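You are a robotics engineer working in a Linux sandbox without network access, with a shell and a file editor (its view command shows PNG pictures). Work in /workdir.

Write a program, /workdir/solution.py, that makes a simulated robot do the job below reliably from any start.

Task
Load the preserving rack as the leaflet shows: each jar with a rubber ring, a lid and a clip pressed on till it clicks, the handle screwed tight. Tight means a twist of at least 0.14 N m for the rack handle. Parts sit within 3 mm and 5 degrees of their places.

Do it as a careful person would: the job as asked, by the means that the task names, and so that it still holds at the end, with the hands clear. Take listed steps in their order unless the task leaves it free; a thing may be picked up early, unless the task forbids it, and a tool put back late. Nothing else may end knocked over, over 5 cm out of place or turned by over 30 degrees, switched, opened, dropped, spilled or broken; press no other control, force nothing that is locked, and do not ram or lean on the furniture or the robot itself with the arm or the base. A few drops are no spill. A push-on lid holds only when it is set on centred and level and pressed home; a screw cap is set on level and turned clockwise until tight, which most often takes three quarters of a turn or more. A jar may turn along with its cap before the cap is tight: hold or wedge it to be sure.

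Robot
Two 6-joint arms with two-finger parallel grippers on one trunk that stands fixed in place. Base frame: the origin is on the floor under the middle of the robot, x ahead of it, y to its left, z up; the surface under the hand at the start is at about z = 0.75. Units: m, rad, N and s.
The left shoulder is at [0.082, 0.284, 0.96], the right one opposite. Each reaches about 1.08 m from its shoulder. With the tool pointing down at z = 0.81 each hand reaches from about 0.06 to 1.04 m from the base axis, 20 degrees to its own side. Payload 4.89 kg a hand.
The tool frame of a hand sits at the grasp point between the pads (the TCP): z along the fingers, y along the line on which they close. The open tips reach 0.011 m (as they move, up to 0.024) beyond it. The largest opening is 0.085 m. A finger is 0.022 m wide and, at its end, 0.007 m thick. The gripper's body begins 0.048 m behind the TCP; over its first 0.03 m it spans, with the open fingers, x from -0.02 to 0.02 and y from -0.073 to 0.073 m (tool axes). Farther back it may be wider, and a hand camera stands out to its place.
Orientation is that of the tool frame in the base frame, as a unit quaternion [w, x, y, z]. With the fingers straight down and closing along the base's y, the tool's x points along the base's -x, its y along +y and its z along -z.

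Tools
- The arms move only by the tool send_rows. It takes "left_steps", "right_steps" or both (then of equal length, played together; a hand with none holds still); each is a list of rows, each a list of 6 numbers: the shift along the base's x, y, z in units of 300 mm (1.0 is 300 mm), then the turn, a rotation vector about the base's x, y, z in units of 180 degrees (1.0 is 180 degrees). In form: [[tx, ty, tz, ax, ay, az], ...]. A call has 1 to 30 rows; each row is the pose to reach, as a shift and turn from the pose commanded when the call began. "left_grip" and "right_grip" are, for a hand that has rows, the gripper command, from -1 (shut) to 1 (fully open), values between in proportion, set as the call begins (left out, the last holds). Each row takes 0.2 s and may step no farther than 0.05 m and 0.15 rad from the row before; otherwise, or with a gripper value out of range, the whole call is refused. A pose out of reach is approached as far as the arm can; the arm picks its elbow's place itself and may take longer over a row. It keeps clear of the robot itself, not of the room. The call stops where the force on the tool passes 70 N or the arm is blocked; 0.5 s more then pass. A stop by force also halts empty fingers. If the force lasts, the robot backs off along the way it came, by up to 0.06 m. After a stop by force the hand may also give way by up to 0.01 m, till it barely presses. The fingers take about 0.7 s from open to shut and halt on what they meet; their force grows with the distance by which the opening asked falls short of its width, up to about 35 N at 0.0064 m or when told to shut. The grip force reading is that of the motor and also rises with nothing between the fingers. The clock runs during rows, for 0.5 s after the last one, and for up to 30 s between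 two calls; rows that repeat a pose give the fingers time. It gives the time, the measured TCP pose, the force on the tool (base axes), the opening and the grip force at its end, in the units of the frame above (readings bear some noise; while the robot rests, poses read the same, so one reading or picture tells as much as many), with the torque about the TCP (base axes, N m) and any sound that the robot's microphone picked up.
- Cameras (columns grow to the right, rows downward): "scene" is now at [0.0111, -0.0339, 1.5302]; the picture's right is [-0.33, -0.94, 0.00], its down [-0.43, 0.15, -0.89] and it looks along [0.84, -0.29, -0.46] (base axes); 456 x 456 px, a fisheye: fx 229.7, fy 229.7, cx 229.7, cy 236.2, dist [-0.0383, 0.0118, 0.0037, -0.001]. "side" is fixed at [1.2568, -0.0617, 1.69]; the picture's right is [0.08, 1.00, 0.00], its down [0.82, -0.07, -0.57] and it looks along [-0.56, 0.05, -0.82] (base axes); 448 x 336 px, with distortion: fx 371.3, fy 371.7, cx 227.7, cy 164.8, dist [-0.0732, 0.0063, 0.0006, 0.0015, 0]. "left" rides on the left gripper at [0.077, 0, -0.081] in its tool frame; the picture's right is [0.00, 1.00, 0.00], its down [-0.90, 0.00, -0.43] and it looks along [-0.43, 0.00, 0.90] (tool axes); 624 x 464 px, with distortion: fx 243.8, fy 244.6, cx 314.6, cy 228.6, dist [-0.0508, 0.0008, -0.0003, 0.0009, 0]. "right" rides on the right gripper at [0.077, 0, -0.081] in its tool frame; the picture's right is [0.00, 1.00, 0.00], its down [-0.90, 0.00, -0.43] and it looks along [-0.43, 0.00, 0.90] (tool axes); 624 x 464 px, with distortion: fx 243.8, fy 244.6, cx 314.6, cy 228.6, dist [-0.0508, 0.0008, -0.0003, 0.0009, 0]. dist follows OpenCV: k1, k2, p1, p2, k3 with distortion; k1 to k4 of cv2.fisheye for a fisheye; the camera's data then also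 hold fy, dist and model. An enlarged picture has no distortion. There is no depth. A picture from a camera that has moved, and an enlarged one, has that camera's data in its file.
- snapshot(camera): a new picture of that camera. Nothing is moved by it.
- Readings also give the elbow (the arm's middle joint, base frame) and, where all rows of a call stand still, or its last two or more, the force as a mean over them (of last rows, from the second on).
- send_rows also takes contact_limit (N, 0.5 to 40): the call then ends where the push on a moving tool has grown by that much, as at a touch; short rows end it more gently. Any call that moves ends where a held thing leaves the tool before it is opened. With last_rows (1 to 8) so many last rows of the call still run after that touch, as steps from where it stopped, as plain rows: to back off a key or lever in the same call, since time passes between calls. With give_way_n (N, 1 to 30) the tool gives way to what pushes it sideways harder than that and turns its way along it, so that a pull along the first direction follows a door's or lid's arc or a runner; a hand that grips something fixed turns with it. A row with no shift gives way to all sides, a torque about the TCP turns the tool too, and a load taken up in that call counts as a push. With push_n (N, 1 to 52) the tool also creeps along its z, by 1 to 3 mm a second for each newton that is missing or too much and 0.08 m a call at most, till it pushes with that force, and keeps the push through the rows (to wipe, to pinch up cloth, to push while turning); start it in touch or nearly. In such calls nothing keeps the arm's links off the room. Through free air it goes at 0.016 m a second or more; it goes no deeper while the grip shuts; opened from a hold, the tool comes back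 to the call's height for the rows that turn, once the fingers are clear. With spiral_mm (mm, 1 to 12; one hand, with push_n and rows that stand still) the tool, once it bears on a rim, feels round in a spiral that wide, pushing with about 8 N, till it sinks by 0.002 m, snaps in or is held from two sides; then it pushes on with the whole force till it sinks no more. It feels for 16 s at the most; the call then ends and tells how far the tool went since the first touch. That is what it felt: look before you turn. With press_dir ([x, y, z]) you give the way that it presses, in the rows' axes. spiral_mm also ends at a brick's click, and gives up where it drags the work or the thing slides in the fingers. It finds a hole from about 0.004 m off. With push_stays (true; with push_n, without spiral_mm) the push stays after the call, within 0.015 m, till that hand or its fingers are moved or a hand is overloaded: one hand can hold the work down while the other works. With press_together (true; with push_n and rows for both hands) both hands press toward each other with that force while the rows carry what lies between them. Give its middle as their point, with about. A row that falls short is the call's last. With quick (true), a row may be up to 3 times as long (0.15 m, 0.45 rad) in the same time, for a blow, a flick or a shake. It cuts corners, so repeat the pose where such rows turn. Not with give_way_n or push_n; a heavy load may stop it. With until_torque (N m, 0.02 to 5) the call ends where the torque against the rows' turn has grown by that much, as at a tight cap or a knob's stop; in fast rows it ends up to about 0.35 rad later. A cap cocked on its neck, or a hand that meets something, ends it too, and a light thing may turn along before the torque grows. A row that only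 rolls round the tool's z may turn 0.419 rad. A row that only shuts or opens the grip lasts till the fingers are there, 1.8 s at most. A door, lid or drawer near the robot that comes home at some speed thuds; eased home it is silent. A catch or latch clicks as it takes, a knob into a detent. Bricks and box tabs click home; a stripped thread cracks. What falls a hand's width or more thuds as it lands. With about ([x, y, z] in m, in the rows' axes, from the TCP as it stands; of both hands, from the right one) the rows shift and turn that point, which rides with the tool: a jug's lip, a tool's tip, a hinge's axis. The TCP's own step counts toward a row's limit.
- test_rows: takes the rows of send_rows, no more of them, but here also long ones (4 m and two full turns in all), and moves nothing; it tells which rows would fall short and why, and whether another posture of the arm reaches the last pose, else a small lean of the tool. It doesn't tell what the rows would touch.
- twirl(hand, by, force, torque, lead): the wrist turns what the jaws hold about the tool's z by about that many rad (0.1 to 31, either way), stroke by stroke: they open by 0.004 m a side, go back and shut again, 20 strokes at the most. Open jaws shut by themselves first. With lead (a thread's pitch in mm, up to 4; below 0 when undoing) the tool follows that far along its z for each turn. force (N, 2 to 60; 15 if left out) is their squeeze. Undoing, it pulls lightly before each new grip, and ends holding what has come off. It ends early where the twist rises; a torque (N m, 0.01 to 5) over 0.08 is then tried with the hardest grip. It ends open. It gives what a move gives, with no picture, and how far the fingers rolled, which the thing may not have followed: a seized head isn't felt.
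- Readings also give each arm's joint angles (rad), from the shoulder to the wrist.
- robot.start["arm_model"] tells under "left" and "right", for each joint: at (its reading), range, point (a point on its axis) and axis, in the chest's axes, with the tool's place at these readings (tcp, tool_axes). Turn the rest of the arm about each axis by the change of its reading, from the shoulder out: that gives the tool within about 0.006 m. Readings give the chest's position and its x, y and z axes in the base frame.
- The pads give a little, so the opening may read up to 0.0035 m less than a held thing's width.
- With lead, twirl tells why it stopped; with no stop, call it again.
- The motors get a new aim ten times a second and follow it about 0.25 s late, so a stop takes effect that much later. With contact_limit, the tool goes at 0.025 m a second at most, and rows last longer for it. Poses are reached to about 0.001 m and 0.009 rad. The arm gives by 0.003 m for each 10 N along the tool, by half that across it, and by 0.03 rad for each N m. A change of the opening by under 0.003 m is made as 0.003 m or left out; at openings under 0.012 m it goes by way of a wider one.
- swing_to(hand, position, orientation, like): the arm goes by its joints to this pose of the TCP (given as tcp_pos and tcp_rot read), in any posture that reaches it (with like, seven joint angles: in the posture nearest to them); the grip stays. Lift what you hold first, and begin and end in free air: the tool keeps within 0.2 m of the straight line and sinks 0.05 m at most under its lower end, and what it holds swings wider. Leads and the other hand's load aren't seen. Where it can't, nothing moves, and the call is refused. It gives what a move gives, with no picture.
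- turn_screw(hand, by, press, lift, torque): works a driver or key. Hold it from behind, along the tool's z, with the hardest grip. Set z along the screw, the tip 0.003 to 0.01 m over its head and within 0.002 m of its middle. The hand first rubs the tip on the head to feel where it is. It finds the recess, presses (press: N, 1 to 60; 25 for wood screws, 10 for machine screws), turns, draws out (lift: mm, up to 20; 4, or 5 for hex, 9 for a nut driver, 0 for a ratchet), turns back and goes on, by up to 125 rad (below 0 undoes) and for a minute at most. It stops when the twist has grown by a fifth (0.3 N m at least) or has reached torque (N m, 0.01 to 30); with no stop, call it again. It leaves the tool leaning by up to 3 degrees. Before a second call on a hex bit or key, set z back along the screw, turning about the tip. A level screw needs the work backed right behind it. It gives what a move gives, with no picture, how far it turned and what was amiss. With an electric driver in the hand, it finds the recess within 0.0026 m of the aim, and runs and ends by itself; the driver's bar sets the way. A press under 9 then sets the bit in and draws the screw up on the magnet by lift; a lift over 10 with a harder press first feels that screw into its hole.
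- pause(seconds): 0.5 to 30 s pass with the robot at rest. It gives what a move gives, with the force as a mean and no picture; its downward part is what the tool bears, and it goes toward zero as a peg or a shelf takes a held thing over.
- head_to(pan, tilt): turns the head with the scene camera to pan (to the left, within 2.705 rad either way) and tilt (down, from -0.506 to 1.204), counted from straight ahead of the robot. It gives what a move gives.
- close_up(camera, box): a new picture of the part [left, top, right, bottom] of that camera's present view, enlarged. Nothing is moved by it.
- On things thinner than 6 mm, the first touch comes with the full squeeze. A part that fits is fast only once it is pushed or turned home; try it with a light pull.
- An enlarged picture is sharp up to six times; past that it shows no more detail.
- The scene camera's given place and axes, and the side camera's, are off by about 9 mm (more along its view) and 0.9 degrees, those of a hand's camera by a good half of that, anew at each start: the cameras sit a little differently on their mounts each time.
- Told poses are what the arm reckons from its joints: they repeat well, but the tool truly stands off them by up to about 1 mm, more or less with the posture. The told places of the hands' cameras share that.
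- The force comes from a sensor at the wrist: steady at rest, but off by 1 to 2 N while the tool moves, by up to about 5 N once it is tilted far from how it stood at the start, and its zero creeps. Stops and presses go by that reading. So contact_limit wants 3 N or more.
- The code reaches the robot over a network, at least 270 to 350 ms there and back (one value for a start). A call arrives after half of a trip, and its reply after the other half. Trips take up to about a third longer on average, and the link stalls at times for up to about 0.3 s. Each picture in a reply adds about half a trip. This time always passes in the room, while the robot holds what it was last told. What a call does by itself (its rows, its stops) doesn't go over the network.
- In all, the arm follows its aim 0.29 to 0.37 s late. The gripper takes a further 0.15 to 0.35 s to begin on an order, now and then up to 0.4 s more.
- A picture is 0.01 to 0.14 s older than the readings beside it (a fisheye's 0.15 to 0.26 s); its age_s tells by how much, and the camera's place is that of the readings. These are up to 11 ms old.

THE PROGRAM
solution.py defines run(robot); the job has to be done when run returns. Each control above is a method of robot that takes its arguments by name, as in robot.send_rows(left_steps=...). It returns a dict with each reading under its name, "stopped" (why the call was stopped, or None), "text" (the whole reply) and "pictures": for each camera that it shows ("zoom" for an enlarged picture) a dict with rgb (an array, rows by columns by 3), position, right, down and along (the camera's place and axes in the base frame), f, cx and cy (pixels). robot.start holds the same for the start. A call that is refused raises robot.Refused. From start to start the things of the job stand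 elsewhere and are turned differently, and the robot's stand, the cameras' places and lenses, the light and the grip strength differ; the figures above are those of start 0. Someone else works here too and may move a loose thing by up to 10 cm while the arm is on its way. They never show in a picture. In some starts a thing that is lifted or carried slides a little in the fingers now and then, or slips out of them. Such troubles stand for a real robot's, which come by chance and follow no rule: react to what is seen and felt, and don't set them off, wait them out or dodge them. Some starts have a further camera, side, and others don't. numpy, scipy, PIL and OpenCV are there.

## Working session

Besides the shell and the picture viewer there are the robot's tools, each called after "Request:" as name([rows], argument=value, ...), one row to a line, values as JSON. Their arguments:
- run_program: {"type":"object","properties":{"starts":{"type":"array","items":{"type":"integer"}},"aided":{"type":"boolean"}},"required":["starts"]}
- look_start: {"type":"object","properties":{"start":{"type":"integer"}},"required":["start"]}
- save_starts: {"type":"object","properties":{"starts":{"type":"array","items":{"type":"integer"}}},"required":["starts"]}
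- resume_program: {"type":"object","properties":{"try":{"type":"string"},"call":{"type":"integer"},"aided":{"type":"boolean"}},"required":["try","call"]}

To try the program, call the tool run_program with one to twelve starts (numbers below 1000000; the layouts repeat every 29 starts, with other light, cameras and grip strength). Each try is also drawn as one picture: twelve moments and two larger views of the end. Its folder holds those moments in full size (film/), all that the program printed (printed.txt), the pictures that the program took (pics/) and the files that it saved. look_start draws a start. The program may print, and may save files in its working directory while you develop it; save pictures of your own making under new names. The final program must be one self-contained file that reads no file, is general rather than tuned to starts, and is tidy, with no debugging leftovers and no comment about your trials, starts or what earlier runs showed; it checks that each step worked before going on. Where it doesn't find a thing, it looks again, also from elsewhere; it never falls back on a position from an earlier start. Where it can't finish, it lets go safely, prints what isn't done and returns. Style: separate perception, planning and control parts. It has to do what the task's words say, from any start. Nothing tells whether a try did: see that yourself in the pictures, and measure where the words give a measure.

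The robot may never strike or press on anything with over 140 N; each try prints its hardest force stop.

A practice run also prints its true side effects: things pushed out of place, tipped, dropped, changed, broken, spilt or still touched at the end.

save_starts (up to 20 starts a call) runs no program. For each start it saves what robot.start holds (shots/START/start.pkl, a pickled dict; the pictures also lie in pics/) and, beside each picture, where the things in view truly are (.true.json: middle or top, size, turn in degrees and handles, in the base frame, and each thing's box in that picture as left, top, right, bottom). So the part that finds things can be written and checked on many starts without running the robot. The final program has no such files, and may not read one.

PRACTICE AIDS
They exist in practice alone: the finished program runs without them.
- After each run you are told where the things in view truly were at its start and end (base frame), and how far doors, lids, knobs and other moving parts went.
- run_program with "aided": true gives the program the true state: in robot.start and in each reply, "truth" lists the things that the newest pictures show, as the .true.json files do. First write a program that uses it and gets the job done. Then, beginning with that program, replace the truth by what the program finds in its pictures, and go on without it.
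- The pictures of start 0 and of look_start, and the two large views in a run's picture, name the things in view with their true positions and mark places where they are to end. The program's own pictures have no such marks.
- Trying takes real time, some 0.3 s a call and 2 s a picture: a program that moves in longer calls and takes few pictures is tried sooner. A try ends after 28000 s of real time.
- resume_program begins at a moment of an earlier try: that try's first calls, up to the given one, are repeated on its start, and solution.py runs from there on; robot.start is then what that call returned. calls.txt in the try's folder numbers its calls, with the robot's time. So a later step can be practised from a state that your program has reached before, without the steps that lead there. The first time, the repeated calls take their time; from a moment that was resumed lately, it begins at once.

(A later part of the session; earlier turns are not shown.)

```bash
cd /workdir/dev; wc -l src/*.py; cat src/10_geometry.py src/20_shapes.py src/25_kit.py
```

```text
   97 src/10_geometry.py
  107 src/20_shapes.py
  168 src/25_kit.py
  226 src/30_view.py
  272 src/32_locate.py
  246 src/34_scene.py
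   77 src/40_kinematics.py
   77 src/42_grips.py
  190 src/44_planner.py
  145 src/50_arm.py
  277 src/60_job.py
 1882 total
"""Loads the preserving rack: four jars, each with ring, lid and clip, then the handle.

Parts of this file: geometry, perception, planning, control and the task itself.
Units are metres, radians and newtons; a pose is a 4 x 4 matrix in the base frame.
"""
import contextlib
import copy
import functools
import itertools
from dataclasses import dataclass, field, replace

import cv2
import numpy as np
from scipy.sparse.csgraph import dijkstra
from scipy.spatial import KDTree
from scipy.spatial.transform import Rotation

# ======================================================================================
# Geometry
# ======================================================================================
MM = 1e-3
DEG = np.pi / 180
X, Y, Z = np.eye(3)


def frame(position=(0, 0, 0), turn=(0, 0, 0)):
    """The pose with this position and rotation vector."""
    pose = np.eye(4)
    pose[:3, :3] = cv2.Rodrigues(np.asarray(turn, float))[0]
    pose[:3, 3] = position
    return pose


def turned(turn):
    return frame(turn=turn)


def shifted(pose, shift):
    pose = pose.copy()
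    pose[..., :3, 3] += shift
    return pose


def inverse(pose):
    return np.linalg.inv(pose)


def carry(pose, points):
    """Points given in the pose's own axes, in the base frame (for one pose or many)."""
    return points @ np.swapaxes(pose[..., :3, :3], -1, -2) + pose[..., None, :3, 3]


def difference(start, end):
    """Shift and rotation vector, in base axes, that lead from one pose to the other."""
    turn = Rotation.from_matrix(end[:3, :3] @ start[:3, :3].T).as_rotvec()
    return end[:3, 3] - start[:3, 3], turn


def nudged(pose, shift, turn):
    """The pose shifted, and turned about its own origin, in base axes."""
    result = shifted(pose, shift)
    result[:3, :3] = turned(turn)[:3, :3] @ pose[:3, :3]
    return result


def between(start, end, share):
    shift, turn = difference(start, end)
    return nudged(start, share * shift, share * turn)


def norm(vectors):
    return np.linalg.norm(vectors, axis=-1)


def unit(vectors):
    return vectors / (norm(vectors)[..., None] + 1e-12)


def dot(a, b):
    return np.sum(a * b, axis=-1)


def angle(a, b):
    return np.arccos(np.clip(dot(unit(a), unit(b)), -1, 1))


def grid(*axes):
    return np.stack(np.meshgrid(*axes, indexing="ij"), -1).reshape(-1, len(axes))


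def pointing(position, z_axis, x_hint):
    """The pose with this z axis whose x axis comes nearest to the hint."""
    z = unit(np.asarray(z_axis, float))
    y = unit(np.cross(z, x_hint))
    pose = frame(position)
    pose[:3, :3] = np.column_stack([np.cross(y, z), y, z])
    return pose


class Solids:
    """A set of boxes and of cylinders round their own z, which may have a bore."""

    def __init__(self, poses=(), halves=(), bores=()):
        self.poses = np.reshape(poses, (-1, 4, 4))
        self.halves = np.reshape(halves, (-1, 3))
        self.bores = np.array(bores, float)     # radius; negative if solid, NaN for a box
        self.round = ~np.isnan(self.bores)

    def __add__(self, other):
        return Solids(np.r_[self.poses, other.poses], np.r_[self.halves, other.halves],
                      np.r_[self.bores, other.bores])

    def at(self, pose):
        return Solids(pose @ self.poses, self.halves, self.bores)

    def grown(self, margin):
        return Solids(self.poses, self.halves + margin, self.bores - margin)

    def near(self, point, distance):
        keep = norm(self.poses[:, :3, 3] - point) < distance + norm(self.halves)
        return Solids(self.poses[keep], self.halves[keep], self.bores[keep])

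    def _local(self, points):
        return (points - self.poses[:, None, :3, 3]) @ self.poses[:, :3, :3]

    def distance(self, points, most=0.03):
        """Signed distance from each point to the nearest solid, capped at `most`."""
        flat = points.reshape(-1, 3)
        result = np.full(len(flat), most)
        low, high = flat.min(0) - most, flat.max(0) + most
        middles, spans = self.poses[:, :3, 3], dot(np.abs(self.poses[:, :3, :3]), self.halves[:, None])
        near = np.all((middles - spans < high) & (middles + spans > low), axis=1)
        for pose, half, bore in zip(self.poses[near], self.halves[near], self.bores[near]):
            local = np.abs((flat - pose[:3, 3]) @ pose[:3, :3])
            out = local - half
            if not np.isnan(bore):
                radial = np.hypot(local[:, 0], local[:, 1])
                out[:, 0], out[:, 1] = np.maximum(radial - half[0], bore - radial), -1
            inside = np.minimum(np.maximum(np.maximum(out[:, 0], out[:, 1]), out[:, 2]), 0)
            out = np.maximum(out, 0)
            result = np.minimum(result, np.sqrt(np.einsum("ij,ij->i", out, out)) + inside)
        return result.reshape(points.shape[:-1])

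    def hide(self, points, eye):
        """Whether a solid lies between each point and the eye."""
        start = self._local(points)
        way = self._local(eye[None]) - start + 1e-12
        ends = np.stack([-self.halves[:, None] - start, self.halves[:, None] - start]) / way
        enter, leave = ends.min(0).max(-1), ends.max(0).min(-1)
        a, b = dot(way[..., :2], way[..., :2]), dot(way[..., :2], start[..., :2])
        c = dot(start[..., :2], start[..., :2])
        root = np.sqrt(np.maximum(b * b - a * (c - self.halves[:, :1] ** 2), 0))
        enter = np.where(self.round[:, None], np.maximum(enter, (-b - root) / a), enter)
        leave = np.where(self.round[:, None], np.minimum(leave, (-b + root) / a), leave)
        shares = np.stack([np.maximum(enter, 0), np.minimum(leave, 1)])
        in_bore = np.sqrt(np.abs((a * shares + 2 * b) * shares + c)).max(0) < self.bores[:, None]
        return np.any((shares[1] > shares[0]) & ~in_bore, axis=0)

    def surface(self, step):
        """Points all over the solids' surfaces, about a step apart."""
        result = []
        for pose, half, is_round in zip(self.poses, self.halves, self.round):
            if is_round:
                heights = np.linspace(-half[2], half[2], int(2 * half[2] / step) + 2)
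                count = max(8, int(2 * np.pi * half[0] / step))
                points = np.concatenate([circle(half[0], z, count)[:, :3] for z in heights])
            else:
                points = grid(*[np.linspace(-h, h, int(2 * h / step) + 2) for h in half])
                points = points[np.any(np.abs(points) > half - 1e-9, axis=1)]
            result.append(carry(pose, points))
        return np.concatenate(result)


def box(x, y, z):
    """The box between the two limits given for each axis."""
    limits = np.array([x, y, z], float)
    return Solids(frame(limits.mean(1)), np.ptp(limits, axis=1) / 2, [np.nan])


def cylinder(radius, low, high, bore=-1.0):
    return Solids(frame((0, 0, (low + high) / 2)), (radius, radius, (high - low) / 2), [bore])


def union(solids):
    return sum(solids, Solids())


def circle(radius, height, count=72):
    """Edge samples round the z axis: each row holds a point and the tangent there."""
    turn = np.arange(count) * 2 * np.pi / count
    c, s = np.cos(turn), np.sin(turn)
    return np.column_stack([radius * c, radius * s, height + 0 * c, -s, c, 0 * c])


def segment(start, end, step=1.5 * MM):
    """Edge samples along a straight line."""
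    start, end = np.array(start, float), np.array(end, float)
    count = max(1, round(norm(end - start) / step))
    points = start + (np.arange(count)[:, None] + 0.5) / count * (end - start)
    return np.column_stack([points, np.tile(unit(end - start), (count, 1))])


def carry_edges(pose, edges):
    return np.column_stack([carry(pose, edges[:, :3]), edges[:, 3:] @ pose[:3, :3].T])


# ======================================================================================
# What the parts and the hand look like
# ======================================================================================
ANY_COLOUR = np.eye(3) * 0.65
LIGHT_AND_BLUE = np.array([[0.3, 0.5, 0.2], [-1, 0, 1]])
HUE = np.array([[-1.5, 1.5, 0], [0, -0.7, 0.7]])
RED_ON_GREEN = np.array([[0.6, -0.6, 0]])


@dataclass(eq=False)
class Look:
    """The edges that a camera sees of a thing, as edge samples in the thing's axes."""
    edges: np.ndarray = field(default_factory=lambda: np.zeros((0, 6)))
    opaque: Solids = Solids()       # what hides some of them
    near: tuple = ()                # radius and height (mm) of rims that show toward the eye
    far: tuple = ()                 # and of those that show away from it
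    walls: tuple = ()               # radius and height (mm) of both ends of round walls

    def seen_from(self, eye):
        bearing, distance = np.arctan2(eye[1], eye[0]), norm(eye[:2])
        edges = [self.edges]
        for sign, circles in ((1, self.near), (-1, self.far)):
            for radius, height in np.reshape(circles, (-1, 2)) * MM:
                rim = circle(radius, height)
                edges.append(rim[sign * dot(rim[:, :2], eye[:2] - rim[:, :2]) > 0])
        for radius, low, top_radius, high in np.reshape(self.walls, (-1, 4)) * MM:
            if distance > 1.2 * radius:
                for turn in bearing + np.arccos(radius / distance) * np.array([-1, 1]):
                    out = np.array([np.cos(turn), np.sin(turn), 0])
                    edges.append(segment(radius * out + low * Z, top_radius * out + high * Z))
        edges = np.concatenate(edges)
        end_on = np.abs(dot(edges[:, 3:], unit(eye - edges[:, :3]))) > 0.97
        return edges[~end_on & ~self.opaque.hide(edges[:, :3], eye)]


@dataclass(eq=False)
class Kind:
    """A sort of thing. Its z axis is up when it is in its place."""
    name: str
    solids: Solids                  # what a hand can run into
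    looks: tuple                    # how it looks from above and, if that differs, from the side
    contrast: np.ndarray            # the colour differences in which its edges show
    round: bool = True

    def __post_init__(self):
        self.points = self.solids.surface(6 * MM)
        self.radius = norm(self.points).max()


@dataclass(eq=False)
class Thing:
    kind: Kind
    pose: np.ndarray
    score: float = 0.0              # how well the picture bore it out, up to 1

    @property
    def position(self):
        return self.pose[:3, 3]

    @property
    def tilt(self):
        return angle(self.pose[:3, 2], Z)

    @property
    def solids(self):
        return self.kind.solids.at(self.pose)


def rims(*circles, count=72):
    return np.concatenate([circle(radius * MM, z * MM, count) for radius, z in circles])


def cylinders(*sizes):
    return union(cylinder(*np.multiply(size, MM)) for size in sizes)


def boxes(*sizes):
    return union(box(*np.multiply(size, MM)) for size in sizes)


def lines(*ends):
    return np.concatenate([segment(*np.multiply(pair, MM)) for pair in ends])


def make_clip():
    """A steel U with flared legs; the bridge runs along x and carries a loop to hold."""
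    outside = [(0, 20.4), (11, 20.4), (11, 7.2), (30.1, 7.2), (30.1, -15), (32, -20.2)]
    inside = [(0, 5.6), (28.6, 5.6), (28.6, -15)]
    loop = [(0, 18.8), (9, 18.8), (9, 7.2)]
    ends = []
    for side in (-1, 1):
        for path, y in itertools.product((outside, inside, loop), (-7, 7)):
            ends += [[(side * x, y, z) for x, z in pair] for pair in zip(path, path[1:])]
        ends += [[(side * x, y, z) for y in (-7, 7)] for x, z in outside[1::2]]
    width = (-7, 7)
    legs = boxes(((28.6, 30.1), width, (-20.4, 7)), ((-30.1, -28.6), width, (-20.4, 7)),
                 ((-30.1, 30.1), width, (5.6, 7.2)))
    sheets = boxes(((9, 11), width, (7, 20.4)), ((-11, -9), width, (7, 20.4)),
                   ((-11, 11), width, (18.8, 20.4)))
    look = Look(lines(*ends), (legs + sheets).grown(-0.1 * MM))
    return Kind("clip", legs + boxes(((-11, 11), width, (7, 20.4))), (look,), ANY_COLOUR, False)


def make_rack():
    """A round plate with four wells; the origin is in the middle of the plate's top."""
    well = rims((28.2, 20.2), (30.8, 20.2))
    edges = [carry_edges(frame(place), well) for place in WELLS]
    edges += [rims((100, 0), count=180), rims((10.1, 6.3))]
    cups = union(cylinders((30.8, 0, 20.2, 28.2)).at(frame(place)) for place in WELLS)
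    look = Look(np.concatenate(edges), cups.grown(-0.2 * MM))
    return Kind("rack", cylinders((10, 0, 6), (3, 0, 20)) + cups, (look,), ANY_COLOUR, False)


def make_open_fingers():
    """The edges of the wide open fingers that the hand's own camera sees, in tool axes."""
    half = np.array([
        [(11.41, 43.77, -24.92), (11.41, 43.83, 5)], [(11.41, 48.78, -24.92), (11.41, 48.84, 5)],
        [(11.41, 44.63, -26.92), (11.41, 48.04, -26.92)], [(-5, 42.2, 10.16), (5, 42.2, 10.16)],
        [(-10.11, 42.14, -20), (-10.11, 42.2, 5)], [(11, 44.33, 7.59), (11, 48.04, 7.59)],
        [(10.66, 6, -48.82), (10.66, 14.32, -48.82)],
        [(10.16, 15.32, -48.82), (4.66, 16.67, -48.82)]]) * MM
    edges = [segment(*pair, 0.7 * MM) for pair in np.r_[half, half * (1, -1, 1)]]
    pivot = frame(CAMERA_MOUNT[:3, 3])
    datum = pivot @ frame((0.78 * MM, 0, -0.24 * MM), -0.3 * DEG * Y) @ inverse(pivot)
    look = Look(carry_edges(datum, np.concatenate(edges)))
    return Kind("fingers", boxes(((-11, 11), (-49, 49), (-49, 11))), (look,), ANY_COLOUR, False)


CAMERA_MOUNT = pointing((0.077, 0, -0.0814), (-np.sin(25.5 * DEG), 0, np.cos(25.5 * DEG)), Y)
WELLS = grid((1, -1), (1, -1), (0,)) * 46.1 * MM
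PLUMS = cylinders((24, -37, 17), (17, 17, 36.8))
JAR = Kind("jar", cylinders((27, -42, 33), (21.5, 33, 42)), (
    Look(np.r_[rims((17.55, 37.2), (17.8, 42), count=120), rims((27, 33), (21.5, 40))], PLUMS,
         near=((27, 26.5), (25, 25), (27.1, -39)), walls=((27, -39, 27, 17),)),
    Look(rims((24.4, -37.7), (17.55, 37.2), (20, 42), (27, 33)), PLUMS, walls=(
        (24.6, -37, 24.6, 16), (24.6, 16, 17.6, 26), (17.6, 26, 17.6, 37), (27, -39, 27, 17),
        (27, 27, 27, 33), (21.5, 33, 21.5, 40)))), LIGHT_AND_BLUE)
RING = Kind("ring", cylinders((27, -1.5, 1.5, 22.2)), (
    Look(near=((27, -1), (22.2, 1)), far=((27, 1), (22.2, -1))),), RED_ON_GREEN)
LID = Kind("lid", cylinders((27, -6.5, 6.5)), (
    Look(near=((27, 2.5),), far=((27, 6.5),)),), HUE)
HANDLE = Kind("handle", cylinders((14, -12, 15), (5, -100, -12), (8, -119.6, -99.6)), (
    Look(np.r_[rims((14, 11), (10, 15), (14, -12)), rims((8, -99.6), (8, -119.6), count=48)],
         cylinders((13.8, -11.8, 11), (4.9, -99, -12), (7.9, -119.5, -99.7)),
         walls=((14, -12, 14, 11), (5, -99, 5, -12), (8, -119, 8, -100))),), ANY_COLOUR)
CLIP, RACK, OPEN_FINGERS = make_clip(), make_rack(), make_open_fingers()
PARTS = JAR, HANDLE, RING, LID, CLIP


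def fingertip(opening):
    """How far the fingertips reach beyond the TCP; they swing on links."""
    return np.sqrt(0.0575 ** 2 - (opening / 2 - 0.0057) ** 2) - 0.033


def gripper_solids(opening):
    """The fingers and the palm at this opening, in tool axes."""
    pad, tip = opening / 2 / MM, fingertip(opening) / MM
    finger = [((-11, 11), (pad, pad + 7), (tip - 12, tip)),
              ((-11, 11), (pad, pad + 13), (tip - 40, tip - 12)),
              ((-18, 18), (pad, pad + 28), (tip - 62, tip - 40))]
    mirrored = [(x, (-y[1], -y[0]), z) for x, y, z in finger]
    return boxes(*finger, *mirrored, ((-20, 20), (-66, 66), (-95, -48)))


WRIST_AND_CAMERA = cylinders((40, -200, -90)) + boxes(((38, 98), (-18, 18), (-125, -82)),
                                                      ((-55, -31), (-17, 17), (-121, -82)))
```

```bash
cd /workdir/dev; cat src/30_view.py src/32_locate.py
```

```text
# ======================================================================================
# Perception
# ======================================================================================
TABLE_TOP = 0.750
FEWEST_SAMPLES = 12


class View:
    """An enlarged picture of a hand camera, with the camera's corrected pose."""

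    def __init__(self, picture, mount=CAMERA_MOUNT, cover=Solids()):
        told = pointing(picture["position"], picture["along"], picture["right"])
        self.tool = told @ inverse(CAMERA_MOUNT)
        self.pose = self.tool @ mount
        self.eye = self.pose[:3, 3]
        self.cover = cover.at(self.tool)
        self.focal, self.centre = picture["f"], np.array([picture["cx"], picture["cy"]])
        rgb = cv2.GaussianBlur(np.asarray(picture["rgb"], np.float32), (0, 0), 0.8)
        self.log = np.log(rgb + 12)
        self.size = np.array(rgb.shape[1::-1])
        self.target = self.on_level(self.size / 2, TABLE_TOP)
        self._fields = {}

    def behind(self, solids):
        """The same view, with these solids hiding what is behind them."""
        view = copy.copy(self)
        view.cover = self.cover + solids
        return view

    def project(self, points):
        local = (points - self.eye) @ self.pose[:3, :3]
        return local[..., :2] / np.maximum(local[..., 2:], 0.01) * self.focal + self.centre

    def project_edges(self, points, tangents):
        """The pixels of edge samples, and the edges' normals in the picture."""
        pixels = self.project(points)
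        along = unit(self.project(points + tangents * 1e-4) - pixels)
        return pixels, along[..., ::-1] * (-1, 1)

    def on_level(self, pixels, height):
        """Where the rays through these pixels meet a level plane."""
        flat = (np.asarray(pixels, float) - self.centre) / self.focal
        rays = np.concatenate([flat, np.ones_like(flat[..., :1])], -1) @ self.pose[:3, :3].T
        return self.eye + rays * (height - self.eye[2]) / np.minimum(rays[..., 2:], -0.05)

    def shows(self, points, border=4):
        pixels = self.project(points)
        return np.all((pixels > border) & (pixels < self.size - 1 - border), axis=-1)

    def pixel_size(self, point):
        return max((point - self.eye) @ self.pose[:3, 2], 0.01) / self.focal

    def edge_field(self, kind, grain, point):
        """Edge directions as doubled angles, in cells of about `grain` metres at the point.

        Returns the field and a cell's size in pixels."""
        cell = 2 ** (max(0, round(2 * np.log2(grain / self.pixel_size(point)))) / 2)
        key = kind.contrast.tobytes(), cell
        if key not in self._fields:
            image = cv2.resize(cv2.transform(self.log, kind.contrast), None, fx=1 / cell,
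                               fy=1 / cell, interpolation=cv2.INTER_AREA)
            gx, gy = (np.atleast_3d(cv2.Sobel(image, cv2.CV_32F, 1 - k, k)) / 8 for k in (0, 1))
            xx, yy, xy = dot(gx, gx), dot(gy, gy), dot(gx, gy)
            doubled = np.dstack([xx - yy, 2 * xy]) / (xx + yy + 0.025 ** 2)[..., None]
            self._fields[key] = cv2.GaussianBlur(doubled, (0, 0), 1.0)
        return self._fields[key], cell


def sample(image, pixels, border=cv2.BORDER_REPLICATE):
    """The image's values at a 2-d array of pixel positions."""
    return cv2.remap(image, pixels.astype(np.float32), None, cv2.INTER_LINEAR, borderMode=border)


def doubled(normals):
    x, y = normals[..., 0], normals[..., 1]
    return np.stack([x * x - y * y, 2 * x * y], -1)


def facing_edges(kind, pose, view):
    """The edge samples on the camera's side of a thing, in the thing's own axes."""
    eye = carry(inverse(pose), view.eye[None])[0]
    return kind.looks[-1 if angle(eye, Z) > 66 * DEG else 0].seen_from(eye)


def outline(kind, pose, view, every=1):
    """Those of them that this view should show."""
    edges = facing_edges(kind, pose, view)[::every]
    points = carry(pose, edges[:, :3])
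    return edges[view.shows(points) & ~view.cover.hide(points, view.eye)]


def agreement(kind, poses, edges, view, grain):
    """For each pose and sample, how well an edge of the picture lies along it, and its normal."""
    image, cell = view.edge_field(kind, grain, poses[0, :3, 3])
    tangents = edges[:, 3:] @ np.swapaxes(poses[:, :3, :3], 1, 2)
    pixels, normals = view.project_edges(carry(poses, edges[:, :3]), tangents)
    seen = sample(image, (pixels + 0.5) / cell - 0.5, cv2.BORDER_CONSTANT)
    return dot(seen, doubled(normals)), normals


def rate(kind, pose, view, grain=0.3 * MM):
    """How well the picture bears out the thing. It takes edges that run in all directions."""
    edges = outline(kind, pose, view)
    if len(edges) < FEWEST_SAMPLES:
        return 0.0
    (support,), (normals,) = agreement(kind, pose[None], edges, view, grain)
    weights = (normals @ circle(1, 0, 16)[:8, :2].T) ** 2
    weakest = np.min(support @ weights / weights.sum(0))
    shown = len(edges) / len(facing_edges(kind, pose, view))
    return (support.mean() + 2 * weakest) / 3 * min(1, shown / 0.5)


def scan(kind, poses, view, radius, grain=1.0 * MM):
    """Slides each pose across the picture by up to `radius`; gives them best first."""
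    image, cell = view.edge_field(kind, grain, poses[0][:3, 3])
    reach = int(radius / view.pixel_size(poses[0][:3, 3]) / cell) + 1
    windows = np.lib.stride_tricks.sliding_window_view(
        np.pad(image, ((reach, reach + 1), (reach, reach + 1), (0, 0))), (2 * reach + 1,) * 2, (0, 1))
    results = []
    for pose in poses:
        edges = carry_edges(pose, outline(kind, pose, view, every=2))
        if len(edges) < FEWEST_SAMPLES:
            continue
        pixels, normals = view.project_edges(edges[:, :3], edges[:, 3:])
        column, row = np.rint((pixels + 0.5) / cell - 0.5).astype(int).T
        scores = np.tensordot(doubled(normals).astype(np.float32), windows[row, column], 2)
        slide = (np.array(np.unravel_index(scores.argmax(), scores.shape))[::-1] - reach) * cell
        place = view.on_level(view.project(pose[:3, 3]) + slide, pose[2, 3])
        results.append(Thing(kind, shifted(pose, place - pose[:3, 3]), scores.max() / len(edges)))
    return sorted(results, key=lambda thing: -thing.score)


def freedom(shifts=(), turns=()):
    """Ways in which a pose may change, each as large as is likely: rows of shift and turn."""
    return np.array([[*way, 0, 0, 0] for way in shifts] + [[0, 0, 0, *way] for way in turns])


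def search(kind, pose, view, ways, grain, ground=None, rounds=7, count=240):
    """Cross-entropy search for the pose whose edges agree best with the picture.

    With `ground` given, the thing has to rest on it."""
    edges = outline(kind, pose, view, every=2)
    if len(edges) < FEWEST_SAMPLES:
        return pose
    if ground is not None:
        underside = kind.points[np.argsort(ground.distance(carry(pose, kind.points)))[:160:2]]
    random = np.random.default_rng(0)
    mean, spread = np.zeros(len(ways)), np.eye(len(ways))
    for _ in range(rounds):
        tries = random.multivariate_normal(mean, spread, count)
        changes = tries @ ways
        poses = shifted(np.tile(pose, (count, 1, 1)), changes[:, :3])
        poses[:, :3, :3] = Rotation.from_rotvec(changes[:, 3:]).as_matrix() @ pose[:3, :3]
        scores = agreement(kind, poses, edges, view, grain)[0].mean(-1) - 0.002 * dot(tries, tries)
        if ground is not None:
            scores -= unrest(ground, carry(poses, underside))
        best = tries[np.argsort(-scores)[:count // 10]]
        mean, spread = best.mean(0), 0.25 * spread + 0.75 * np.cov(best.T)
    change = mean @ ways
    return nudged(pose, change[:3], change[3:])


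def unrest(ground, points):
    """The penalty for a thing with these surface points if it floats or is sunk."""
    return 0.02 * np.maximum(np.abs(ground.distance(points).min(-1)) / MM - 1, 0)


def edge_gaps(kind, view, pixels, normals, reach):
    """How many pixels along its normal each sample is from an edge, and whether it has one."""
    steps = np.arange(-reach - 1.5, reach + 1.6, 0.5)
    across = pixels[:, None] + steps[:, None] * normals[:, None]
    along = 1.5 * normals[:, None, ::-1] * (-1, 1)
    profile = sum(sample(view.log, across + k * along) for k in (-1, 0, 1)) / 3 @ kind.contrast.T
    slope = norm(profile[:, 2:] - profile[:, :-2])
    before, here, after = slope[:, :-2], slope[:, 1:-1], slope[:, 2:]
    peaks = (here >= before) & (here > after) & (here > 0.015)
    merit = peaks * np.sqrt(here) * np.exp(-0.5 * (steps[2:-2] / (0.6 * reach)) ** 2)
    best = np.arange(len(pixels)), merit.argmax(1)
    bend = np.minimum(before[best] - 2 * here[best] + after[best], -1e-9)
    return steps[2:-2][best[1]] + 0.25 * (before[best] - after[best]) / bend, merit[best] > 0


def fit(kind, pose, views, ways, reaches=(1.2 * MM, 0.8 * MM, 0.5 * MM, 0.4 * MM)):
    """Draws the thing's edges onto the nearest edges in the pictures, by least squares."""
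    total = np.zeros(len(ways))
    for reach in reaches:
        slopes, gaps = [np.zeros((0, len(ways)))], [np.zeros(0)]
        for view in views:
            edges = carry_edges(pose, outline(kind, pose, view))
            if len(edges) < FEWEST_SAMPLES:
                continue
            points, size = edges[:, :3], view.pixel_size(pose[:3, 3])
            pixels, normals = view.project_edges(points, edges[:, 3:])
            window = max(2.0, reach / size)
            gap, found = edge_gaps(kind, view, pixels, normals, window)
            motion = ways[:, None, :3] + np.cross(ways[:, None, 3:], points - pose[:3, 3])
            slope = dot(view.project(points + 1e-3 * motion) - pixels, normals).T * 1e3
            slopes.append(slope[found] * 4 / window)
            gaps.append(gap[found] * 4 / window)
        slopes, gaps, step = np.concatenate(slopes), np.concatenate(gaps), np.zeros(len(ways))
        for _ in range(8):
            weighted = slopes.T * 0.2 / (1 + (gaps - slopes @ step) ** 2)
            step = np.linalg.solve(weighted @ slopes + np.eye(len(ways)), weighted @ gaps - total)
        total += step
        change = step @ ways
        pose = nudged(pose, change[:3], change[3:])
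    return pose


def calibrate(views):
    """Where the camera truly sits on its hand, from pictures of the open fingers.

    The first view shows both fingers. Returns the mount and how well the fingers fit."""
    tool = views[0].tool
    axes = tool[:3, :3].T
    depths = [shifted(tool, views[0].pose[:3, 2] * depth) for depth in np.arange(-20, 21, 1.5) * MM]
    results = []
    for guess in scan(OPEN_FINGERS, depths, views[0], 16 * MM, 0.5 * MM)[:5]:
        pose = search(OPEN_FINGERS, guess.pose, views[0],
                      freedom(axes * 1.5 * MM, axes * 0.7 * DEG), 0.4 * MM)
        pose = fit(OPEN_FINGERS, pose, views, freedom(axes * 5 * MM, axes * 2 * DEG),
                   np.array([0.8, 0.6, 0.4, 0.3, 0.2, 0.2]) * MM)
        results.append((inverse(pose) @ views[0].pose, rate(OPEN_FINGERS, pose, views[0], 0.1 * MM)))
    return max(results, key=lambda result: result[1])


BOARD_THICKNESS = 12 * MM
RACK_THICKNESS = 5 * MM
RACK_RADIUS = 0.1
RAIL_HEIGHT = 7 * MM
PERCHES = np.array([5, 30, 55, 80, 95]) * MM            # heights of what juts from the board
BOARD_SIDES = np.array([(-0.2, 0.13), (-0.339, 0.339)])  # from the middle of the rack
WORKSPACE = np.array([(0.36, -0.72), (1.12, 0.52)])
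STANDS = {RING: boxes(((-42, 42), (-14, 14), (0, 7))),
          HANDLE: boxes(((-20, 20), (-20, 20), (0, 20)))}
# The scores from which a match is worth a closer look, and from which it is believed.
LEAST_GLIMPSE = {JAR: 0.38, LID: 0.45, RING: 0.45, CLIP: 0.3, HANDLE: 0.4}
LEAST_SCORE = {JAR: 0.36, LID: 0.52, RING: 0.45, CLIP: 0.37, HANDLE: 0.35, RACK: 0.5}
LEVEL_WAYS = freedom([X * 2 * MM, Y * 2 * MM], [Z * 5 * DEG])


class Bench:
    """The table, the board with the rack's plate on it, and the leaflet behind the board."""

    def __init__(self, rack):
        self.origin = shifted(rack, -RACK_THICKNESS * Z)
        self.board_top = self.origin[2, 3]
        self.table_top = self.board_top - BOARD_THICKNESS
        self.table = box((-1, 3), (-2, 2), (self.table_top - 0.1, self.table_top))
        self.stands = Solids()      # of the rings and the handle
        back = BOARD_SIDES[0, 1]
        leaflet = frame((back + 0.02, 0, -BOARD_THICKNESS), Y * 25 * DEG)
        self.backdrop = (box((0, 0.1), (-0.22, 0.24), (0, 0.31)).at(leaflet)
                         + box((back + 0.15, back + 0.25), (-1, 1), (0, 0.4))).at(self.origin)

    @property
    def board(self):
        plate = cylinder(RACK_RADIUS, -0.1, RACK_THICKNESS)
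        return (box(*BOARD_SIDES, (-0.1, 0)) + plate).at(self.origin)

    @property
    def ground(self):
        return self.table + self.board

    def add_stand(self, thing):
        place = [*thing.position[:2], self.board_top]
        self.stands += STANDS[thing.kind].at(shifted(self.origin, place - self.origin[:3, 3]))

    def local(self, points):
        return (points - self.origin[:3, 3]) @ self.origin[:3, :3]

    def inside_board(self, points):
        """How far inside the board's outline each point lies; negative outside."""
        flat = self.local(points)[..., :2]
        return np.minimum(flat - BOARD_SIDES[:, 0], BOARD_SIDES[:, 1] - flat).min(-1)

    def outside_rack(self, points):
        """How far outside the rack's outline each point lies; negative inside."""
        return norm(self.local(points)[..., :2]) - RACK_RADIUS

    def before_leaflet(self, points):
        local = self.local(points)
        beside = np.abs(local[..., 1]) > 0.24
        return local[..., 0] < BOARD_SIDES[0, 1] + np.where(beside, 0.12, 0.025)

    def white(self, view):
        """The board's colour in this view, from its palest places; None if little of it shows."""
        points = carry(self.origin, grid(*[np.arange(*side, 0.01) for side in BOARD_SIDES], [0]))
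        points = points[view.shows(points) & ~view.cover.hide(points, view.eye)]
        if len(points) < 100:
            return None
        colours = sample(view.log, view.project(points)[None])[0]
        return np.median(colours[colours[:, 2] >= np.percentile(colours[:, 2], 70)], axis=0)


def tipped(tilt, count):
    """Postures of a round thing with this tilt in degrees, toward all sides."""
    return [turned(way[:3] * tilt * DEG) for way in circle(1, 0, count)]


@functools.cache
def level_postures(kind):
    """The ways in which a thing stands or lies on a level surface."""
    if kind is CLIP:
        headings = [turned(Z * turn * DEG) for turn in range(0, 360, 10)]
        return headings[:18] + [heading @ turned(X * 90 * DEG) for heading in headings]
    return [np.eye(4)] + {JAR: tipped(90, 36), HANDLE: tipped(87.4, 72)}.get(kind, [])


@functools.cache
def leaning_postures(kind):
    """The ways in which a thing leans on a low edge."""
    if kind is CLIP:
        return [lying @ turned(way * 24 * DEG)
                for lying in level_postures(CLIP)[18:] for way in (X, -X, Z, -Z)]
    if kind is HANDLE:
        return tipped(80, 72) + tipped(95, 72)
    return tipped(15, 8) + tipped(75, 24) + tipped(105, 24) if kind is JAR else tipped(20, 8)


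def set_down(kind, postures, view, spot, height):
    """These postures on the line of sight to the spot, with their lowest points at that height."""
    poses = np.array(postures)
    rises = -carry(poses, kind.points)[..., 2].min(-1, keepdims=True)
    return shifted(poses, view.on_level(view.project(spot), height + rises))


@functools.cache
def any_postures(kind):
    """The ways in which a thing may be caught among others."""
    postures = level_postures(kind) + leaning_postures(kind)
    if kind in (RING, LID):
        return postures + tipped(36, 12) + tipped(54, 16) + tipped(72, 20) + tipped(90, 20)
    if kind is CLIP:
        return postures + [upright @ turned(way * 35 * DEG)
                           for upright in postures[:18:2] for way in (X, -X, Y, -Y)]
    return postures + tipped(30, 16) + tipped(45, 24) + tipped(60, 32)


def perched(kind, view, spot, bench, heights=PERCHES):
    """Poses on the line of sight to the spot in which a thing may rest on or against the rack."""
    poses = np.concatenate([set_down(kind, any_postures(kind), view, spot, bench.board_top + height)
                            for height in heights])
    return poses[bench.outside_rack(poses[:, :3, 3]) < 0.6 * kind.radius]


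def free_ways(kind, pose, view, across, deep, turn):
    """All the ways a thing can move, but for a round thing's spin."""
    sight = pointing(0 * Z, pose[:3, 3] - view.eye, view.pose[:3, 0])[:3, :3].T
    axes = pose[:3, :3].T[:2 if kind.round else 3]
    return freedom(sight * [[across], [across], [deep]], axes * turn)


def refine(kind, pose, view, ways):
    """The thing fitted to the picture, moving only in these ways."""
    pose = search(kind, pose, view, ways, 0.7 * MM, rounds=5, count=40 * len(ways))
    pose = fit(kind, pose, [view], ways)
    return Thing(kind, pose, rate(kind, pose, view))


def would_topple(ground, points):
    """Whether a thing with these surface points bears on the ground on one side only."""
    gaps = ground.distance(points)
    feet = (points - points.mean(0))[gaps < gaps.min() + 2.5 * MM, :2]
    return (feet @ unit(feet.mean(0))).min() > 5 * MM


def refine_freely(kind, pose, view, ground=None):
    """The thing fitted to the picture in any posture; resting on the ground, if given."""
    for grain, size in ((1.0 * MM, 1), (0.5 * MM, 0.5)):
        ways = free_ways(kind, pose, view, 1.5 * MM, 6 * MM, 8 * DEG) * size
        pose = search(kind, pose, view, ways, grain, ground)
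    deep = 4 * MM if ground is None else 0.3 * MM
    pose = fit(kind, pose, [view], free_ways(kind, pose, view, 2 * MM, deep, 4 * DEG))
    points, penalty = carry(pose, kind.points), 0.08
    if ground is not None and not would_topple(ground, points):
        penalty = min(0.02 + unrest(ground, points), 0.3)
    return Thing(kind, pose, rate(kind, pose, view) - penalty)


def best_of(things):
    return max((thing for thing in things if thing), key=lambda thing: thing.score, default=None)


def glimpse(kind, view, spot, bench, on_rack):
    """A quick score for there being a thing of this kind near the spot."""
    height = bench.board_top if bench.inside_board(spot) > 0 else bench.table_top
    guesses = set_down(kind, level_postures(kind) + leaning_postures(kind)[::3], view, spot, height)
    if on_rack:
        guesses = np.r_[guesses, perched(kind, view, spot, bench, PERCHES[::3])]
    return max((rate(kind, guess.pose, view, 1 * MM)
                for guess in scan(kind, guesses, view, 0.028)[:5]), default=0)


def match_level(kind, view, spot, radius, bench):
    """Matches near the spot for a thing that rests on the table, the board or the rails."""
    inside, span = bench.inside_board(spot), radius + kind.radius
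    heights = [bench.board_top] * int(inside > -span) + [bench.table_top] * int(inside < span)
    if kind is RING and inside > 0:
        heights.append(bench.board_top + RAIL_HEIGHT)
    guesses = []
    for height in heights:
        poses = set_down(kind, level_postures(kind), view, spot, height)
        guesses += [guess for guess in scan(kind, poses, view, radius)[:4] if guess.score > 0.15 and (
            bench.inside_board(guess.position) > -9 * MM if height > bench.table_top
            else bench.inside_board(carry(guess.pose, kind.points)).max() < 6 * MM)]
    matches = [refine(kind, guess.pose, view, LEVEL_WAYS[:2 if kind.round and guess.tilt < DEG else 3])
               for guess in sorted(guesses, key=lambda thing: -thing.score)[:3]]
    if kind is JAR and matches and best_of(matches).tilt > 45 * DEG:
        both_ways = [nudged(best_of(matches).pose, 0 * Z, Z * turn) for turn in (0, np.pi)]
        matches += [refine(kind, guess.pose, view, LEVEL_WAYS)
                    for guess in scan(kind, both_ways, view, 0.015)]
    return matches


def match_leaning(kind, view, spot, radius, bench, clutter):
    """Matches near the spot for a thing that leans on the board's edge or on other things."""
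    poses = perched(kind, view, spot, bench)
    if abs(bench.inside_board(spot)) < radius + kind.radius:
        poses = np.r_[poses, set_down(kind, leaning_postures(kind), view, spot, bench.table_top)]
    if not len(poses) and clutter.distance(spot, 1) < kind.radius:
        height = bench.board_top if bench.inside_board(spot) > 0 else bench.table_top
        poses = set_down(kind, any_postures(kind), view, spot, height)
    if not len(poses):
        return []
    guesses = [guess for guess in scan(kind, poses, view, radius)[:12] if guess.score > 0.15]
    for guess in guesses:
        guess.score -= min(unrest(bench.board + clutter, carry(guess.pose, kind.points)), 0.3) / 2
    return [refine_freely(kind, guess.pose, view, bench.ground + clutter)
            for guess in sorted(guesses, key=lambda thing: -thing.score)[:4]]


def locate(kind, view, spot, radius, bench, clutter):
    """The best match near this spot for a thing at rest, or None."""
    view = view.behind(clutter)
    return best_of(match_level(kind, view, spot, radius, bench)
                   + match_leaning(kind, view, spot, radius, bench, clutter))


def hint(kind, view, white):
    """A rough map of where in the picture things of this kind may be."""
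    red, green, blue = np.moveaxis(view.log - np.float32(white), -1, 0)
    if kind is CLIP:
        corners = cv2.cornerMinEigenVal(green, int(0.008 / view.pixel_size(view.target)) + 2)
        return np.minimum(np.sqrt(np.maximum(corners, 0)) * 25, 1)
    if kind is JAR:
        likely = (green < -0.45) & (blue - green > -0.15) & (blue - red < 0.12) & (green > -2.4)
    elif kind is LID:
        likely = (green - red > 0.07) & (green - blue > 0)
    elif kind is RACK:
        likely = blue - red > 0.4
    else:
        likely = (red - green > (0.6 if kind is RING else 0.42)) & (blue - green < -0.15)
    return likely.astype(np.float32)


def has_colour(thing, view, white):
    """Whether the picture has the thing's colour within its outline.

    Steel has none, and a very good match is believed in spite of glare."""
    if thing.kind is CLIP or thing.score > LEAST_SCORE[thing.kind] + 0.22:
        return True
    inner = thing.kind.points * {RING: 0.92, LID: 0.5, JAR: 0.4, HANDLE: 0.1}[thing.kind]
    pixels = view.project(carry(thing.pose, inner))
    return sample(hint(thing.kind, view, white), pixels[None]).mean() > 0.3


def candidates(kind, view, white, bench=None):
    """Spots in the open where a thing of this kind may be, the likeliest first."""
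    pixels = grid(np.arange(0, view.size[1], 4), np.arange(0, view.size[0], 4))[:, ::-1] + 1.5
    height = TABLE_TOP + {JAR: 0.055, HANDLE: 0.08}.get(kind, 0.017)
    spots = view.on_level(pixels, height)
    allowed = np.all((spots[:, :2] > WORKSPACE[0]) & (spots[:, :2] < WORKSPACE[1]), axis=1)
    allowed &= ~view.cover.grown(3 * MM).hide(view.on_level(pixels, height - 0.017), view.eye)
    if bench is not None:
        allowed &= bench.before_leaflet(spots)
    shape = -(-view.size[::-1] // 4)
    likely = cv2.resize(hint(kind, view, white), tuple(shape[::-1]), interpolation=cv2.INTER_AREA)
    blur = (0.04 if kind is RACK else 0.013) / (4 * view.pixel_size(view.target))
    likely = cv2.GaussianBlur(likely * allowed.reshape(shape), (0, 0), blur).ravel()
    found = []
    while likely.max() > 0.08 and len(found) < 24:
        found.append(spots[likely.argmax()])
        likely[norm(spots - found[-1]) < (0.12 if kind is RACK else 0.036)] = 0
    return found


def find_rack(view):
    """The rack, turned so that its x axis points away from the robot, or None."""
    results = []
    for spot in candidates(RACK, view, np.zeros(3))[:2]:
        guesses = [frame((*spot[:2], TABLE_TOP + BOARD_THICKNESS + RACK_THICKNESS), Z * turn)
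                   for turn in np.arange(-42, 45, 6) * DEG]
        results += [refine(RACK, guess.pose, view, LEVEL_WAYS)
                    for guess in scan(RACK, guesses, view, 0.04, 2 * MM)[:1]]
    return best_of(rack for rack in results if rack.score > LEAST_SCORE[RACK])
```

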